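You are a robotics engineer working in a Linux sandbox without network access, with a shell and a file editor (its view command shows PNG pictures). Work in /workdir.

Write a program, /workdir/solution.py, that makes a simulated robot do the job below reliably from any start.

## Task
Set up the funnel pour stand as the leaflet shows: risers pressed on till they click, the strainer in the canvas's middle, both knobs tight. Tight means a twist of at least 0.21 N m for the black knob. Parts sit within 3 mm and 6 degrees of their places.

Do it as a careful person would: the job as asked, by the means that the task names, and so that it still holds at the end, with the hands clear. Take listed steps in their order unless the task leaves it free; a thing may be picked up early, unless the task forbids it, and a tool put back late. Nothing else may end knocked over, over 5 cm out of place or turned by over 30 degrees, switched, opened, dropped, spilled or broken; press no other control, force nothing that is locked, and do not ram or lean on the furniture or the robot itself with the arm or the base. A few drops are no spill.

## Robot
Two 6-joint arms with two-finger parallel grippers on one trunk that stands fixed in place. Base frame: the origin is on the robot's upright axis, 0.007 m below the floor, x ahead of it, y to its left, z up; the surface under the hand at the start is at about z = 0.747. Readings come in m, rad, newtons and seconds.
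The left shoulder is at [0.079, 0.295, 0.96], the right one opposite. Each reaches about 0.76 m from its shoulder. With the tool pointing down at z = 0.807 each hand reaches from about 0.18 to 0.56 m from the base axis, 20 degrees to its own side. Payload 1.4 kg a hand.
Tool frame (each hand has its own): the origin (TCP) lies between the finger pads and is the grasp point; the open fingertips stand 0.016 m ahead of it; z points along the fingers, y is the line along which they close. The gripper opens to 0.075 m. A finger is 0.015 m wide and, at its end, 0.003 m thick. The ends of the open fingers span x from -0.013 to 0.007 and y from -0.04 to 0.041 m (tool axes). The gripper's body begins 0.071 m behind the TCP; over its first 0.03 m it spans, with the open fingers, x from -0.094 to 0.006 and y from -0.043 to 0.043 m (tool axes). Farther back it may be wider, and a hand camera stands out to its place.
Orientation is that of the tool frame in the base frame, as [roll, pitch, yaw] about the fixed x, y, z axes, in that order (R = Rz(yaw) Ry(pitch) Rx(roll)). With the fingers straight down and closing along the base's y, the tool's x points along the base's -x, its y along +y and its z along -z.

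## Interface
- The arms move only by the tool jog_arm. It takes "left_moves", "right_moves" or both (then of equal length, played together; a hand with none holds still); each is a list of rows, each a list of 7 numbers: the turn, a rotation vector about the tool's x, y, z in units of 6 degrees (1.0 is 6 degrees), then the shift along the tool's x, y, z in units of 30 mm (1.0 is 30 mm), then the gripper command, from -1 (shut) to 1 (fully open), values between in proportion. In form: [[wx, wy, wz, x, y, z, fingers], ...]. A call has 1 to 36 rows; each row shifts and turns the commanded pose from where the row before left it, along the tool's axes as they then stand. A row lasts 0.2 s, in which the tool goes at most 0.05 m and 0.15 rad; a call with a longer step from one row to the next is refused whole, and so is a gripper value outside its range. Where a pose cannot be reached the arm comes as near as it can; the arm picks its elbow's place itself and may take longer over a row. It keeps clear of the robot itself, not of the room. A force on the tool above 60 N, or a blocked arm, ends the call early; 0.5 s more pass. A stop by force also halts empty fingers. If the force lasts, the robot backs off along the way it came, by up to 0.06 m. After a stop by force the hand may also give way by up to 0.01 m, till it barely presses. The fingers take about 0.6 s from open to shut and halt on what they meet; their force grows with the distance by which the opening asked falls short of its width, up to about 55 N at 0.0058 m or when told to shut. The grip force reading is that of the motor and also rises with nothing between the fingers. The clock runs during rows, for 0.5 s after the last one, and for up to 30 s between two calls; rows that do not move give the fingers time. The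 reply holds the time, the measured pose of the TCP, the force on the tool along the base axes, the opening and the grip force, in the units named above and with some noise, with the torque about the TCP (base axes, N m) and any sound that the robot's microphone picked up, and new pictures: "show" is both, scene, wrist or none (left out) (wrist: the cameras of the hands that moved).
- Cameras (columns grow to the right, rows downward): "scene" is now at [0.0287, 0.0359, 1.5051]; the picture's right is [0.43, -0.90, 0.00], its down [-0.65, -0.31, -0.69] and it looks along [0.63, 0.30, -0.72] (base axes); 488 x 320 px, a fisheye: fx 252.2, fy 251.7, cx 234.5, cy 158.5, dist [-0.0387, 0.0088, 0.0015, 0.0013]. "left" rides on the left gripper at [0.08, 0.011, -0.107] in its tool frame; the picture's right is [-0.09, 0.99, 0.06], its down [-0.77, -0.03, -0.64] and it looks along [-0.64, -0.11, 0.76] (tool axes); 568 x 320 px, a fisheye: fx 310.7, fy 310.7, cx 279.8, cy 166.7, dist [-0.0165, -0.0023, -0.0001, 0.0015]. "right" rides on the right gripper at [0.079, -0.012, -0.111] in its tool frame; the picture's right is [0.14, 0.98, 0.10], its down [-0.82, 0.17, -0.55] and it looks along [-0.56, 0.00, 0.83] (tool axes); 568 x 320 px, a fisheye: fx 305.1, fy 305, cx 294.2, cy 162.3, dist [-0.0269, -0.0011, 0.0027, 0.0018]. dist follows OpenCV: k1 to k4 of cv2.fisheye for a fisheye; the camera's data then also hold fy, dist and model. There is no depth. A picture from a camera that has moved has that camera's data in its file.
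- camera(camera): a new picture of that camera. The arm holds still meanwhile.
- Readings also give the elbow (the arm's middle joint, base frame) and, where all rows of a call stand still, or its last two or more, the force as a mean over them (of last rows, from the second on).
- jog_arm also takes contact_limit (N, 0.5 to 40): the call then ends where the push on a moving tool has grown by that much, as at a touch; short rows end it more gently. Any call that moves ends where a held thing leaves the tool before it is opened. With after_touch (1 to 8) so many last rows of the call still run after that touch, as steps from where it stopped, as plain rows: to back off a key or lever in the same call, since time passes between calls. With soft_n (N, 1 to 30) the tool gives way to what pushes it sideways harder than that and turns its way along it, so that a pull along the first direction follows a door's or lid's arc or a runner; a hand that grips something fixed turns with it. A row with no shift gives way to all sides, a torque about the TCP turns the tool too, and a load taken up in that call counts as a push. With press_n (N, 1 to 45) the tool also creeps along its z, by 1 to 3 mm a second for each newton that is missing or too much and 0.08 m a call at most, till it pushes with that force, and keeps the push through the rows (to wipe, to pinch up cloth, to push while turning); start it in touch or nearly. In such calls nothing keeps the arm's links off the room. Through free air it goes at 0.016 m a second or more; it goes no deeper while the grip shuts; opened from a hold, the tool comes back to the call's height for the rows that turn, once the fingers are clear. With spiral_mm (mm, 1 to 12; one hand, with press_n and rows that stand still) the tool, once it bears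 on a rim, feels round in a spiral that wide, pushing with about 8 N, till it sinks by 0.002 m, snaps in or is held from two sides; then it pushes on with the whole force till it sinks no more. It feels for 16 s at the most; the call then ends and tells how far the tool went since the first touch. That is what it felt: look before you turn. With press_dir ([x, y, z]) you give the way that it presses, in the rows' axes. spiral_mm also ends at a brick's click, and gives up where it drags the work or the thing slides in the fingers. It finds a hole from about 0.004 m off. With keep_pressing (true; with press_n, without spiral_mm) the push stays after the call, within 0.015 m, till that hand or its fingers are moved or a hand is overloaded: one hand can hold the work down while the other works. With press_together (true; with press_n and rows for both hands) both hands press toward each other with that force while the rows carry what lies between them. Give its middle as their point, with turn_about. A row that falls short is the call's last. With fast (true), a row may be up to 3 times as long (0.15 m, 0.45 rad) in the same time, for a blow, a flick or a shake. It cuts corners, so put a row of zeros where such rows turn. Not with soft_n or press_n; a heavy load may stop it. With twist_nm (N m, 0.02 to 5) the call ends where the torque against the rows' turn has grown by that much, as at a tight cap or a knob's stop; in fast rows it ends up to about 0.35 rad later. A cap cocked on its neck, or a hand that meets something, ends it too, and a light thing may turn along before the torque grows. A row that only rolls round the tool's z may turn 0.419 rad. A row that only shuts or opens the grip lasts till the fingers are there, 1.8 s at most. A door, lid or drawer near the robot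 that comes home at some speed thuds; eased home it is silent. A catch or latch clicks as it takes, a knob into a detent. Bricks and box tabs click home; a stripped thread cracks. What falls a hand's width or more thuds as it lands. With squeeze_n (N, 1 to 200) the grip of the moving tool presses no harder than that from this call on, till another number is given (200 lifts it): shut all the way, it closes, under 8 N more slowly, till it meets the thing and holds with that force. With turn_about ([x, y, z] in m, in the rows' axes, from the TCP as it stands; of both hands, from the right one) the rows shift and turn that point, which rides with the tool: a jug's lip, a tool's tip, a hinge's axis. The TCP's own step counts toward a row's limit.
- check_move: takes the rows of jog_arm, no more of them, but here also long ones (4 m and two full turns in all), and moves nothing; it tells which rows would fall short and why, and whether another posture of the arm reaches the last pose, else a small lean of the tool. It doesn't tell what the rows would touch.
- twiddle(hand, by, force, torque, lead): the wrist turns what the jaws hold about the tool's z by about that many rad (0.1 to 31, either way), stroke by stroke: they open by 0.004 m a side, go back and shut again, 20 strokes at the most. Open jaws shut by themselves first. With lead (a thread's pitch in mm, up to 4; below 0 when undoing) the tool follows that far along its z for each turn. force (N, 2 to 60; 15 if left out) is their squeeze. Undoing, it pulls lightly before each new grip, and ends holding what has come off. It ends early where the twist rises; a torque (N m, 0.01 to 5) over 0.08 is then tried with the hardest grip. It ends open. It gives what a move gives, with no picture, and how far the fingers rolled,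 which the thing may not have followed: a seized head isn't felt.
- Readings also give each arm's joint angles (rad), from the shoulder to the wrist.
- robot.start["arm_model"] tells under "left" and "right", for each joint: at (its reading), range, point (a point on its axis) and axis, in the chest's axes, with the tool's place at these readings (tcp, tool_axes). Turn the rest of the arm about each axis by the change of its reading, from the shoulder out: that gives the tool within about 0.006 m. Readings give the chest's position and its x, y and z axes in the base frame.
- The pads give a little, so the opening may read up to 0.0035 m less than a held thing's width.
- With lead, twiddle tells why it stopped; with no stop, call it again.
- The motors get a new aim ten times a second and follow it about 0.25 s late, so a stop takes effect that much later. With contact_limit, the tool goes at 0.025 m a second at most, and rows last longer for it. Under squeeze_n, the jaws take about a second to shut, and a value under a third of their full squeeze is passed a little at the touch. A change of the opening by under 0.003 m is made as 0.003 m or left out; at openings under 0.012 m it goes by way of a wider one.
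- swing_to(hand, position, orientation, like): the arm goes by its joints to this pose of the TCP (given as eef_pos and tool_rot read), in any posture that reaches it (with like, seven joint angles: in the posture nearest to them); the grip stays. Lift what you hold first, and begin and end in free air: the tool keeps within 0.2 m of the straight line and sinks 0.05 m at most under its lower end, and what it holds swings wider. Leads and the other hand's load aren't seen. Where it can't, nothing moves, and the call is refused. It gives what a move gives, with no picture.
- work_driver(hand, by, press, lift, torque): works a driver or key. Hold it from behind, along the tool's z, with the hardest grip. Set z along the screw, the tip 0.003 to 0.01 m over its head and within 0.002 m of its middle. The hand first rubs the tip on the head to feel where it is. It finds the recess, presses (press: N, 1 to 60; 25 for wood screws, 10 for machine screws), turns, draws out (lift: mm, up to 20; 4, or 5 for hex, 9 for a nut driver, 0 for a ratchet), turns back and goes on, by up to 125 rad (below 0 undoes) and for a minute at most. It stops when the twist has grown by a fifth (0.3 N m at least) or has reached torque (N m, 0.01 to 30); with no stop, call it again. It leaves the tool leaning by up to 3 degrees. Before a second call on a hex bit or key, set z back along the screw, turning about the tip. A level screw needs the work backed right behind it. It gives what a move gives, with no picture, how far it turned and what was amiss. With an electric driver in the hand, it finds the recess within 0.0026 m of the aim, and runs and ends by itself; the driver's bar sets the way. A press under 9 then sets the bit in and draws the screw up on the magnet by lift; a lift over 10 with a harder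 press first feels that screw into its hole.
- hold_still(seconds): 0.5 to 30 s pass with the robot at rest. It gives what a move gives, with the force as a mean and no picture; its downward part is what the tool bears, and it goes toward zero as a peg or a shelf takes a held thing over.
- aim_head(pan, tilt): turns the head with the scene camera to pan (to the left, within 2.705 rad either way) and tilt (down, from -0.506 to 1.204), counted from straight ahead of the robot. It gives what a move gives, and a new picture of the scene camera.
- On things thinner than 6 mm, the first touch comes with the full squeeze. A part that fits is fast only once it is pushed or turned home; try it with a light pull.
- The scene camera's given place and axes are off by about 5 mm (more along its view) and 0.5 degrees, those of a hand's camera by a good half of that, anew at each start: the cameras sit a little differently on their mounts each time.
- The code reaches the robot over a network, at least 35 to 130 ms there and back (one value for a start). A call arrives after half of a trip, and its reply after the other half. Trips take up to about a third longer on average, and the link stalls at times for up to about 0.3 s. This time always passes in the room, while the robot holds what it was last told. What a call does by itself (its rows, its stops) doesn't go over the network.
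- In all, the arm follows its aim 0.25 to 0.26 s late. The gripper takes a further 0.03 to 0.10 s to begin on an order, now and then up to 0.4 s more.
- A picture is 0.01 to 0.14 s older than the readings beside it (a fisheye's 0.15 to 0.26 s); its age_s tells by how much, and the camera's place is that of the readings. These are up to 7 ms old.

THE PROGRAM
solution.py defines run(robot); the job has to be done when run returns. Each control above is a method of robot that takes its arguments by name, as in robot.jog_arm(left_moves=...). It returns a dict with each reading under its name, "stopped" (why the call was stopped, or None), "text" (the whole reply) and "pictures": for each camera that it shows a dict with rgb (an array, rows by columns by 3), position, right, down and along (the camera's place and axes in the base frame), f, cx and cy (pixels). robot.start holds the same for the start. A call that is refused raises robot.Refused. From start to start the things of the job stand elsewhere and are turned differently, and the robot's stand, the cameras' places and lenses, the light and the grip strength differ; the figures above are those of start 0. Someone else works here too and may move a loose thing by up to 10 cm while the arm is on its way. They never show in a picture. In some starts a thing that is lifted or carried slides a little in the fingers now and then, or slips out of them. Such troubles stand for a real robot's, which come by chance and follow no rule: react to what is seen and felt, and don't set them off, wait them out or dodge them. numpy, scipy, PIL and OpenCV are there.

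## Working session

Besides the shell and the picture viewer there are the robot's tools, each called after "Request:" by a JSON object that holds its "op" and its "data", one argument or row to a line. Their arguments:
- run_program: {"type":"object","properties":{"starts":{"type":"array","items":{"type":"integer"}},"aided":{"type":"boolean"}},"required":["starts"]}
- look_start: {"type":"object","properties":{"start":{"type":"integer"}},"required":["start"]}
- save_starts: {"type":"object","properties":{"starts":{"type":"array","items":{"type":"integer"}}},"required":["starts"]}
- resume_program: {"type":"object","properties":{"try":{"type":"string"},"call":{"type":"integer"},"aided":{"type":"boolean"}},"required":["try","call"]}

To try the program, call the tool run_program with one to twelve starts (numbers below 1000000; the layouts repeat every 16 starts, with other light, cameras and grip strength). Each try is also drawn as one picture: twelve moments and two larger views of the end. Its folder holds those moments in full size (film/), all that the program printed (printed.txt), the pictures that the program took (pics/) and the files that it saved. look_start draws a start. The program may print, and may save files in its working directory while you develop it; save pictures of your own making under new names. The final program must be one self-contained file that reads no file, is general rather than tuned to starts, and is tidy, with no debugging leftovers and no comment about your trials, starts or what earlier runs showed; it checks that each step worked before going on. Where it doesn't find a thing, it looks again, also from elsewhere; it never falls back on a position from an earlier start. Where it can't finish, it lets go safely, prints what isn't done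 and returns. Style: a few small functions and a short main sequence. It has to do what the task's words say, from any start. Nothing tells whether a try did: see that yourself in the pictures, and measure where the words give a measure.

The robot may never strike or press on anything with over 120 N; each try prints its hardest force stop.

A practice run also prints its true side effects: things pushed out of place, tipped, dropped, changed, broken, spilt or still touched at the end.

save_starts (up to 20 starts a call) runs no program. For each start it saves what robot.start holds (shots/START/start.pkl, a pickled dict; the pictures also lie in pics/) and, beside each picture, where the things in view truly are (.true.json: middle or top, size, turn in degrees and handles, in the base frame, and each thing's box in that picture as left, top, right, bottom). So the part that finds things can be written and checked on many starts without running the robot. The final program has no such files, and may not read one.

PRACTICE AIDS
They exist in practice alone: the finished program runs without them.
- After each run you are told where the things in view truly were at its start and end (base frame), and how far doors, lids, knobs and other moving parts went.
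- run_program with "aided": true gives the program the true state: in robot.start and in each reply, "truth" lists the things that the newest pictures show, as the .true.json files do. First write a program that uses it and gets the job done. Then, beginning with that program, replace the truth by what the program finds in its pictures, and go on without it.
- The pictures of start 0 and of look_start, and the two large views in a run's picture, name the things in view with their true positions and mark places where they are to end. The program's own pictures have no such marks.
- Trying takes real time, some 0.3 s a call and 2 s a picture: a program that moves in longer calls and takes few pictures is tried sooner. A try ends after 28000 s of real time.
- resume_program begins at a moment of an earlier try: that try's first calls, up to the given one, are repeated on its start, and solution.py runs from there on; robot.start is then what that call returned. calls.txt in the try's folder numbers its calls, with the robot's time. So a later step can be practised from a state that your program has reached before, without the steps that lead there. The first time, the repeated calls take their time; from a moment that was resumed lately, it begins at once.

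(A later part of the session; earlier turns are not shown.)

View /tmp/m.png

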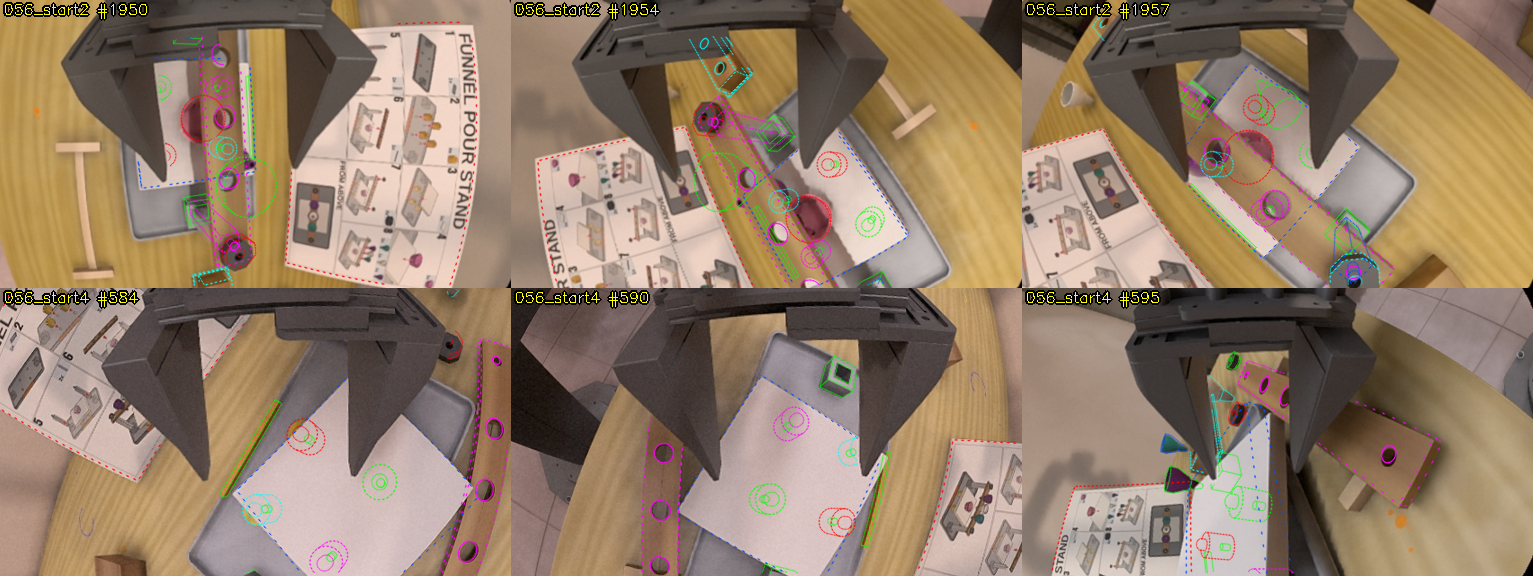

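```bash
cd /workdir && wc -l src/*.py && cat src/a_geom.py src/c_models.py
```

```text
  185 src/a_geom.py
  227 src/b_view.py
  161 src/c_models.py
  254 src/d_arm.py
  261 src/e_bench.py
   96 src/f_plan.py
  228 src/g_hands.py
  219 src/h_steps.py
   83 src/i_main.py
 1714 total
import itertools
from contextlib import suppress
from functools import partial

import cv2
import numpy as np
from scipy.ndimage import maximum_filter
from scipy.optimize import least_squares
from scipy.spatial import ConvexHull
from scipy.spatial.transform import Rotation

cv2.setNumThreads(1)
MM, DEG = 0.001, np.pi / 180
X, Y, Z = np.eye(3)
norm, inv = np.linalg.norm, np.linalg.inv


# ---------------------------------------------------------------- poses

def unit(v):
    return v / np.maximum(norm(v, axis=-1, keepdims=True), 1e-12)


def shift(*offset):
    T = np.eye(4)
    T[:3, 3] = np.ravel(offset)
    return T


def turn(rotvec):
    T = np.eye(4)
    T[:3, :3] = cv2.Rodrigues(np.asarray(rotvec, float))[0]
    return T


def spin(axis, angles):
    """Turns about one axis, for one angle or an array of them."""
    K = np.zeros((4, 4))
    K[:3, :3] = np.cross(np.eye(3), axis)
    angles = np.asarray(angles)[..., None, None]
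    return np.eye(4) + np.sin(angles) * K + (1 - np.cos(angles)) * (K @ K)


def rotvec(T):
    R = T[:3, :3]
    if np.trace(R) > 2.9999:
        return np.array([R[2, 1] - R[1, 2], R[0, 2] - R[2, 0], R[1, 0] - R[0, 1]]) / 2
    return cv2.Rodrigues(np.ascontiguousarray(R))[0].ravel()


def frame(x, y, z, origin=(0, 0, 0)):
    return np.vstack([np.column_stack([x, y, z, origin]), [0, 0, 0, 1]])


def apply(T, points):
    return points @ np.swapaxes(T[..., :3, :3], -1, -2) + (T[:3, 3] if T.ndim == 2 else T[..., None, :3, 3])


def nudged(T, step):
    """T shifted by step[:3] and turned about its own origin by step[3:], both in the outer axes."""
    out = turn(step[3:]) @ T
    out[:3, 3] = T[:3, 3] + step[:3]
    return out


def gap(A, B):
    """The step that nudges A onto B."""
    return np.concatenate([B[:3, 3] - A[:3, 3], rotvec(B[:3, :3] @ A[:3, :3].T)])


def nearest(poses, T):
    return poses[norm(poses - T, axis=(1, 2)).argmin()]


def heading(T):
    """The turn about the vertical that a nearly upright pose has."""
    return spin(Z, np.arctan2(T[1, 0], T[0, 0]))


def angle(a, b):
    return np.arccos(np.clip(unit(a) @ unit(b), -1, 1))


# ---------------------------------------------------------------- shapes (given in mm)

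def box(x, y, z):
    """Corners of a box; each argument is a (low, high) pair or a half width."""
    spans = [(-s, s) if np.isscalar(s) else s for s in (x, y, z)]
    return np.array(list(itertools.product(*spans)), float)


def ring(radius, z, x=0.0, y=0.0, sides=24):
    a = (np.arange(sides) + 0.5) * 2 * np.pi / sides
    return np.column_stack([x + radius * np.cos(a), y + radius * np.sin(a), np.full(sides, z)])


def hole(radius, z, facing=Z, **where):
    rim = ring(radius, z, **where)
    return np.vstack([rim, rim[:1]]), facing


def lathe(*profile, **where):
    return np.vstack([ring(radius, z, **where) for radius, z in profile])


class Shape:
    """A union of convex pieces. Marks are lines (points, outward normal) on it, which count `bold` times; open shells hide nothing."""

    def __init__(self, pieces, marks=(), shells=(), step=4.0, bold=1):
        self.pieces, self.marks, self.planes, edges = pieces, marks, [], []
        for points in [*pieces, *shells]:
            hull = ConvexHull(points)
            self.planes.append(np.unique(hull.equations.round(4), axis=0) * [1, 1, 1, MM])
            normals = hull.equations[:, :3]
            for face, (corners, others) in enumerate(zip(hull.simplices, hull.neighbors)):
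                for k, other in enumerate(others):
                    if other > face and normals[face] @ normals[other] < 0.99999:
                        a, b = points[np.delete(corners, k)]
                        edges.append((a, b, normals[face], normals[other], normals[face] @ normals[other] < 0.6))
        del self.planes[len(pieces):]
        for line, normal in marks:
            edges += [(a, b, normal, normal, True) for a, b in zip(line, line[1:])]
        rows = []
        for a, b, first, second, sharp in edges:
            n = int(np.ceil(norm(b - a) / step - 0.01))
            rows += [[*(a + (b - a) * (i + 0.5) / n) * MM, *(b - a) / n * MM, *first, *second, sharp] for i in range(n)]
        self.points, self.tangents, self.first, self.second, sharp = np.hsplit(np.array(rows), [3, 6, 9, 12])
        self.sharp = sharp[:, 0] > 0
        self.tangents[(self.first == self.second).all(axis=1)] *= bold
        self.corners = np.vstack([*pieces, *shells, *(line for line, _ in marks)]) * MM
        self.centre = (self.corners.max(axis=0) + self.corners.min(axis=0)) / 2
        self.half = np.ptp(self.corners, axis=0) / 2
        self.radius = norm(self.corners - self.centre, axis=1).max()

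    def distance(self, points):
        """Roughly how far each point lies outside."""
        return np.min([(points @ p[:, :3].T + p[:, 3]).max(axis=1) for p in self.planes], axis=0)

    def bottom(self, pose):
        return apply(pose, self.corners)[:, 2].min()

    def hides(self, points, eye, grow=-0.3 * MM):
        out = np.zeros(len(points), bool)
        near = norm(np.cross(unit(points - eye), self.centre - eye), axis=1) < self.radius + 2 * MM
        for p in self.planes if near.any() else ():
            rate = (eye - points[near]) @ p[:, :3].T + 1e-12
            t = (grow - points[near] @ p[:, :3].T - p[:, 3]) / rate
            out[near] |= np.where(rate < 0, t, 0).max(axis=1, initial=0) < np.where(rate > 0, t, 1).min(axis=1, initial=1)
        return out

    def facing(self, eye):
        first, second = (((eye - self.points) * n).sum(axis=1) > 0 for n in (self.first, self.second))
        return np.flatnonzero((first != second) | (self.sharp & first))

    def outline(self, eye):
        """Indices of the edge samples that show from a place."""
        index = self.facing(eye)
        return index[~self.hides(self.points[index], eye)]


def hidden(obstacles, points, eye):
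    """Which points the obstacles (shape, pose) hide from a place."""
    out = np.zeros(len(points), bool)
    for shape, pose in obstacles:
        back = inv(pose)
        out[~out] = shape.hides(apply(back, points[~out]), apply(back, eye), 1.0 * MM)
    return out


def distance(obstacles, points, reach):
    """How far points lie from the nearest obstacle, up to reach."""
    room = np.full(points.shape[:-1], reach)
    x, y, z = np.ascontiguousarray(np.moveaxis(points, -1, 0))
    for shape, pose in obstacles:
        centre, half = apply(pose, shape.centre), abs(pose[:3, :3]) @ shape.half
        near = (abs(x - centre[0]) - half[0] < room) & (abs(y - centre[1]) - half[1] < room) & (z - centre[2] - half[2] < room)
        room[near] = np.minimum(room[near], shape.distance(apply(inv(pose), points[near])))
    return room


def joined(parts, shells=()):
    """One shape made of several (shape, pose)."""
    pieces = [apply(pose, piece * MM) / MM for shape, pose in parts for piece in shape.pieces]
    marks = [(apply(pose, line * MM) / MM, pose[:3, :3] @ normal) for shape, pose in parts for line, normal in shape.marks]
    return Shape(pieces, marks, shells)


# ---------------------------------------------------------------- the robot's shape and joints

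FINGER_OUTLINE = np.array([(6.0, 23.1, -63), (8.2, 22.3, -52.7), (7.6, 6.35, -12.9), (7.4, 1.8, 13.4),
                           (5.5, 0.05, 16.85), (-7.15, -0.45, 13.3), (-41.7, 1.2, -27.4)])
FINGER_TIP = np.array([(7, 0, 16), (7, 2, 16), (-7, 0, 15), (-7, 2, 15), (7, 2, -65), (7, 14, -65), (-74, 2, -65)])
FINGER_ROOT = np.array([(7.5, 1, -12), (7.5, 6, -12), (8, 23, -53), (8, 23, -70), (8, 3, -70), (-40, 3, -70)])
FINGERS = {side: Shape([piece * [1, side, 1] for piece in (FINGER_TIP, FINGER_ROOT)]) for side in (1, -1)}
SLIDE = Shape([box((-94, -18), 58, (-90, -60)), box((-20, 8), (-60, 0), (-80, -61))])
LINKS = [Shape([box((-100, -20), 40, (-30, 270))], step=1000), Shape([box((-80, 36), 38, (-36, 110))], step=1000),
         Shape([box((-80, -8), 36, (-200, -80)), box((0, 100), 30, (-136, -95))], step=1000)]

# Balls (x, y, z, radius) that fill the moving parts, for keeping clear of things.
FINGER_BALLS = MM * np.array([(5, 1, 14, 2), (-5, 1, 13, 2), (3.5, 1, 4, 3.5), (-11, 1, 4, 3.5), (2, 2, -8, 5),
                              (-10, 2, -8, 5), (-20, 2, -8, 5), (0, 5, -22, 7), (-16, 4, -22, 6), (-31, 3, -22, 6),
                              (-2, 8, -38, 10), (-24, 7, -38, 9), (-44, 4, -38, 8), (-4, 12, -56, 12),
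                              (-30, 11, -56, 11), (-58, 9, -56, 10), (-84, 6, -66, 10)])
HAND_BALLS = MM * np.array([(x, y, -80, 15) for x in (-79, -44, -9) for y in (-31, 0, 31)]
                           + [(x, y, -70, 10) for x in (-84, -56, -28, -2) for y in (-49, 49)]
                           + [(-44, 0, z, 31) for z in (-110, -140, -170)]
                           + [(20, 0, -105, 14), (50, 0, -110, 14), (84, -12, -118, 16), (84, 12, -118, 16)])
WRIST_BALLS = MM * np.array([(0, 0, 0, 36), (-20, 0, 40, 34), (-45, 0, 74, 34)])
FOREARM_BALLS = MM * np.array([(-60, 0, z, 33) for z in (60, 110, 160, 205)])
TRUNK = Shape([box(172, 430, (700, 856))] + [lathe((85, 850), (85, 990), x=60, y=y, sides=12) for y in (-300, 300)], step=1000)

JOINT_LOW = np.array([-2.583, -1.535, 0.3, -1.535, 0.035, -2.059])
JOINT_HIGH = np.array([3.019, 2.059, 3.054, 1.535, 3.106, 2.059])
UPRIGHT, DOWN = np.eye(4), turn(np.pi * Y)


def hand_blockers(tool, width):
    return [(SLIDE, tool)] + [(FINGERS[side], tool @ shift(side * width / 2 * Y)) for side in FINGERS]


def finger_outline(width):
    return Shape([], [((FINGER_OUTLINE + width / MM / 2 * Y) * [1, side, 1], X) for side in (1, -1)], step=2)


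def links(side, q):
    """The poses of forearm, wrist and tool at joint angles q, for the right (side 1) or left (-1) arm."""
    q = np.moveaxis(q, -1, 0)
    shoulder = shift(0.06, -0.3 * side, 0.96) @ spin(Z, side * q[0]) @ shift(0.02 * X) @ spin(Y, q[1])
    forearm = shoulder @ shift(0.264 * Z) @ spin(Y, q[2])
    wrist = forearm @ shift(-0.06, 0, 0.245) @ spin(Y, q[3])
    roll = wrist @ shift(0.074 * Z) @ spin(X, side * (q[4] - np.pi / 2)) @ spin(Z, side * q[5])
    return forearm, wrist, roll @ shift(0.044, 0, 0.1663)


def joint_angles(side, tool):
    """The inverse of links. A pose out of reach gives an elbow angle below its limit."""
    R = tool[..., :3, :3]
    x, y, z = np.moveaxis(tool[..., :3, 3] - R @ [0.044, 0, 0.1663] - [0.06, -0.3 * side, 0.96], -1, 0)
    bearing = np.arctan2(y, x)
    R = spin(Z, -bearing)[..., :3, :3] @ R
    pitch = np.arctan2(R[..., 0, 2], R[..., 2, 2]) % (2 * np.pi)
    yaw, roll = -np.arcsin(R[..., 1, 2].clip(-1, 1)), np.arctan2(R[..., 1, 0], R[..., 1, 1])
    out, up = np.hypot(x, y) - 0.02 - 0.074 * np.sin(pitch), z - 0.074 * np.cos(pitch)
    upper, fore = 0.264, np.hypot(0.06, 0.245)
    bend = np.arccos(((out ** 2 + up ** 2 - upper ** 2 - fore ** 2) / (2 * upper * fore)).clip(-1, 1))
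    shoulder = np.arctan2(out, up) - np.arctan2(fore * np.sin(bend), upper + fore * np.cos(bend))
    elbow = bend + np.arctan2(0.06, 0.245)
    return np.stack([side * bearing, shoulder, elbow, pitch - shoulder - elbow, np.pi / 2 + side * yaw, side * roll], -1)


def strain(q):
    """A cost that grows as joints near their limits."""
    room = np.minimum(q - JOINT_LOW, JOINT_HIGH - q)
    return np.where(room.min(axis=-1) > 0.05, np.maximum([0.25, 0.25, 0.7, 0.25, 0.25, 0.25] - room, 0) ** 2 @ [40, 40, 14, 40, 40, 40], np.inf)


# ---------------------------------------------------------------- the kit

def grips(points, tilts, depth, leans=(0,)):
    """Tool poses in a part's frame that close along its y on a point, depth ahead of the TCP."""
    return np.array([shift(np.array(point) * MM) @ spin(X, lean * DEG) @ spin(Y, tilt * DEG) @ DOWN @ shift(-depth * MM * Z)
                     for point in points for lean in leans for tilt in tilts])


def lying(tilt, height, middle):
    """A resting pose: the part's axis tilted, with the point at `middle` along it at `height`."""
    return shift(height * MM * Z) @ spin(Y, tilt * DEG) @ shift(-middle * MM * Z)


def prised(dip):
    """The pose of a canvas in shut fingers that dip, against a level one that prises them apart."""
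    tip = np.array([CANVAS_BITE - 75, 0, 17]) * MM
    return shift(tip) @ spin(Y, dip) @ shift(-tip - (CANVAS_BITE * np.sin(dip) + 17 * (np.cos(dip) - 1)) / 2 * MM * Z)


class Kind:
    """What is known of a sort of thing. `sides` counts its equal turns about its own z."""

    def __init__(self, shape, sides, rests=(UPRIGHT,), grips=None, squeeze=200):
        self.shape, self.sides, self.grips, self.squeeze = shape, sides, grips, squeeze
        self.spare, self.weight, self.foot = 0.016, 0.0, np.zeros(3)
        self.play = np.array([2 * MM, 0.7 * MM, 2 * MM, 0.015, 0.06, 0.015])
        self.spins = self.turns = spin(Z, np.arange(sides) * 2 * np.pi / sides)
        self.rests, self.steady, self.drops, self.swivel, self.sways = rests, rests[:1], self.spins, 0, []
        self.body = self.detail = shape

    def width(self, grips):
        return np.ptp(apply(inv(grips), self.shape.corners)[..., 1], axis=-1)


ROUND = 24
PAN_FLOOR, POST_LENGTH, SPAN, PEG = 8.5, 126.0, 125.0, 42.0
PAN_FITTINGS = ([box((s * SPAN - 17, s * SPAN + 17), 17, (PAN_FLOOR, 34)) for s in (-1, 1)]
                + [lathe((4.05, PAN_FLOOR), (4.05, 18.2), x=a * PEG, y=b * PEG, sides=12) for a in (-1, 1) for b in (-1, 1)]
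                + [box(60, (-95.4, -90.3), (11.6, 20))])
SOCKET_MOUTHS = [hole(14.55, 34, x=s * SPAN, sides=4) for s in (-1, 1)]
PAN_RIM = np.vstack([lathe((10, 0), (12, 17), (11, 19), x=a * 142.3, y=b * 82.8, sides=16) for a in (-1, 1) for b in (-1, 1)])
PAN_DETAIL = Shape(PAN_FITTINGS, SOCKET_MOUTHS, step=3)
PAN_BODY = Shape([*PAN_FITTINGS, box(155, 95, (0, PAN_FLOOR))]
                 + [box(*span, (0, 20)) * [s, s, 1] for s in (-1, 1) for span in ((155, (89, 95)), ((149, 155), 95))])
PAN = Kind(Shape(PAN_FITTINGS, SOCKET_MOUTHS, [PAN_RIM], step=8), 1)
STAND = Kind(Shape([box(100, 30, (0, 4)), box(100, 22, (4, 36))], [hole(10, 36, x=x) for x in (-70, 0, 70)], step=8, bold=2), 2)
LEAFLET = Kind(Shape([np.array([(x, y, z) for y in (-210, 210) for x, z in ((-67, 0), (67, 265), (67, 0))], float)], step=12), 1)
REST = Kind(Shape([box(35, 35, (0, 50))], step=6), 4)
TRESTLE = Kind(Shape([box(84, 6, (0, 14))] + [box((x - 6, x + 6), 30, (0, 14)) for x in (-90, 90)], step=8), 2)

RISER = Kind(Shape([lathe((15, 0), (15, 30)), lathe((6.7, 30), (6.7, 36.5), (3.8, 39))], [hole(4.5, 0, -Z)]), ROUND,
             [lying(90, 15, 19.5), UPRIGHT], np.concatenate([grips([(0, 0, 18)], np.arange(-135, 136, 7.5), 7),
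                                                   shift(19.5 * MM * Z) @ spin(X, [-np.pi / 2, np.pi / 2]) @ shift(-8 * MM * Z)]))
KNOB = Kind(Shape([lathe((15.8, 5), (15.8, 16), sides=8), lathe((9, 0), (9, 5))], [hole(4.1, 16), hole(4.1, 0, -Z)]), 8,
            [UPRIGHT], grips([(0, 0, 11.5)], np.arange(-67.5, 46, 7.5), 9.5), 30)
STRAINER = Kind(Shape([lathe((18.6, 0), (25.8, 24.5))]), ROUND,
                [UPRIGHT], grips([(0, 0, 24)], np.arange(-60, 53, 7.5), 5), 7)
FUNNEL = Kind(Shape([lathe((3.8, 0), (8.9, 16), (8.9, 25)), lathe((12.4, 25), (12.4, 27), (23, 51), (23, 66))]), ROUND,
              [UPRIGHT, lying(71, 14.3, 33), lying(180, 33, 33)], grips([(0, 0, 58)], np.arange(-120, 121, 7.5), 4), 12)
POST = Kind(Shape([box(9.6, 9.6, (0, POST_LENGTH)), lathe((3.7, POST_LENGTH), (3.6, 142), sides=12)], step=6), 4,
            [lying(90, 10, 71)], np.concatenate([grips([(0, 0, 65), (0, 0, 90), (0, 0, 112)], np.arange(-130, 131, 5), 10.5),
                                              grips([(0, 0, 20), (0, 0, 40)], (-115, -90, -65, 65, 90, 115), 10.5)]))
BRIDGE = Kind(Shape([box(145, 17.8, (0, 10))], [hole(4.5, 10, x=x) for x in (-SPAN, SPAN)]
                    + [hole(9.6, 10, x=x) for x in (-56, 0, 56)], step=8, bold=3), 2,
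              [shift(14 * MM * Z)], np.concatenate([grips([(-66, 0, 6)], np.arange(-45, 31, 7.5), 11),
                                                    grips([(-66, 0, 6)], np.arange(-30, -7, 7.5), 11, (-10, 10, -16, 16))]))
CANVAS_BITE = 23  # by which the fingertips reach over the canvas's edge; any deeper, they would wedge its rest in the frame
CANVAS_EDGE = [shift((CANVAS_BITE - 91) * MM, y * MM, 8.5 * MM) @ spin(Z, yaw * DEG) @ spin(Y, np.pi / 2) @ spin(Z, roll * DEG)
               for y in (-10, 0, 10) for yaw in range(-30, 31, 15) for roll in (-90, 90)]
CANVAS = Kind(Shape([box(75, 75, (0, 17))], step=8), 4, [shift(36 * MM * Z)], np.array(CANVAS_EDGE), 30)
CANVAS.spins = np.array([side @ prised(dip * DEG) for side in CANVAS.spins for dip in (15, 20, 25, 30, 35)])
CANVAS.spare, BRIDGE.foot = 0.028, -SPAN * MM * X
RISER.drops = np.array([side @ shift(abs(tilt) * 0.25 * MM * Z) @ spin(Y, tilt * DEG)
                        for side in RISER.spins for tilt in (0, -15, 15, -22.5, 22.5)])
KNOB.sways, BRIDGE.sways = spin(Z, [-0.4, -0.86]), [shift(BRIDGE.foot + 0.024 * Z) @ spin(Y, -0.1) @ shift(-BRIDGE.foot)]
PAN.body, PAN.detail = PAN_BODY, PAN_DETAIL
POST.weight, BRIDGE.weight, CANVAS.weight = 1.2, 0.6, 0.6
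POST.play = BRIDGE.play = POST.play * [0.6, 0.5, 0.6, 0.5, 0.1, 0.5]
POST.swivel = BRIDGE.swivel = CANVAS.swivel = 9
RISER.steady, FUNNEL.steady, BRIDGE.steady, CANVAS.steady = RISER.rests, FUNNEL.rests[1:2], [], []

# Colours: the lowest and highest redness, yellowness and brightness against the table.
WHITE, BLACK = ((-0.1, -0.1, -0.5), (0.16, 0.24, 2)), ((-0.1, -0.15, -3), (0.16, 0.2, -0.5))
YELLOW, WOOD = ((0.05, 0.8, -0.6), (0.4, 4, 2)), ((0.1, 0.2, -1.0), (0.6, 1.4, 0.5))
PINK, PURPLE = ((0.45, -0.2, -0.5), (1.1, 0.3, 1)), ((0.45, -1.2, -3), (2.0, -0.05, -0.3))
TEAL = (-2.5, -1.2, -3), (-0.5, -0.1, 0.2)
KIT = [("leaflet", LEAFLET, WHITE), ("drip pan", PAN, WHITE), ("canvas", CANVAS, WHITE), ("bridge", BRIDGE, WOOD),
       ("funnel stand", STAND, WOOD), ("strainer", STRAINER, PINK), ("purple funnel", FUNNEL, PURPLE),
       ("teal funnel", FUNNEL, TEAL), *[("riser", RISER, YELLOW)] * 4, *[("post", POST, WHITE)] * 2,
       ("white funnel", FUNNEL, WHITE), *[("knob", KNOB, BLACK)] * 2]
```

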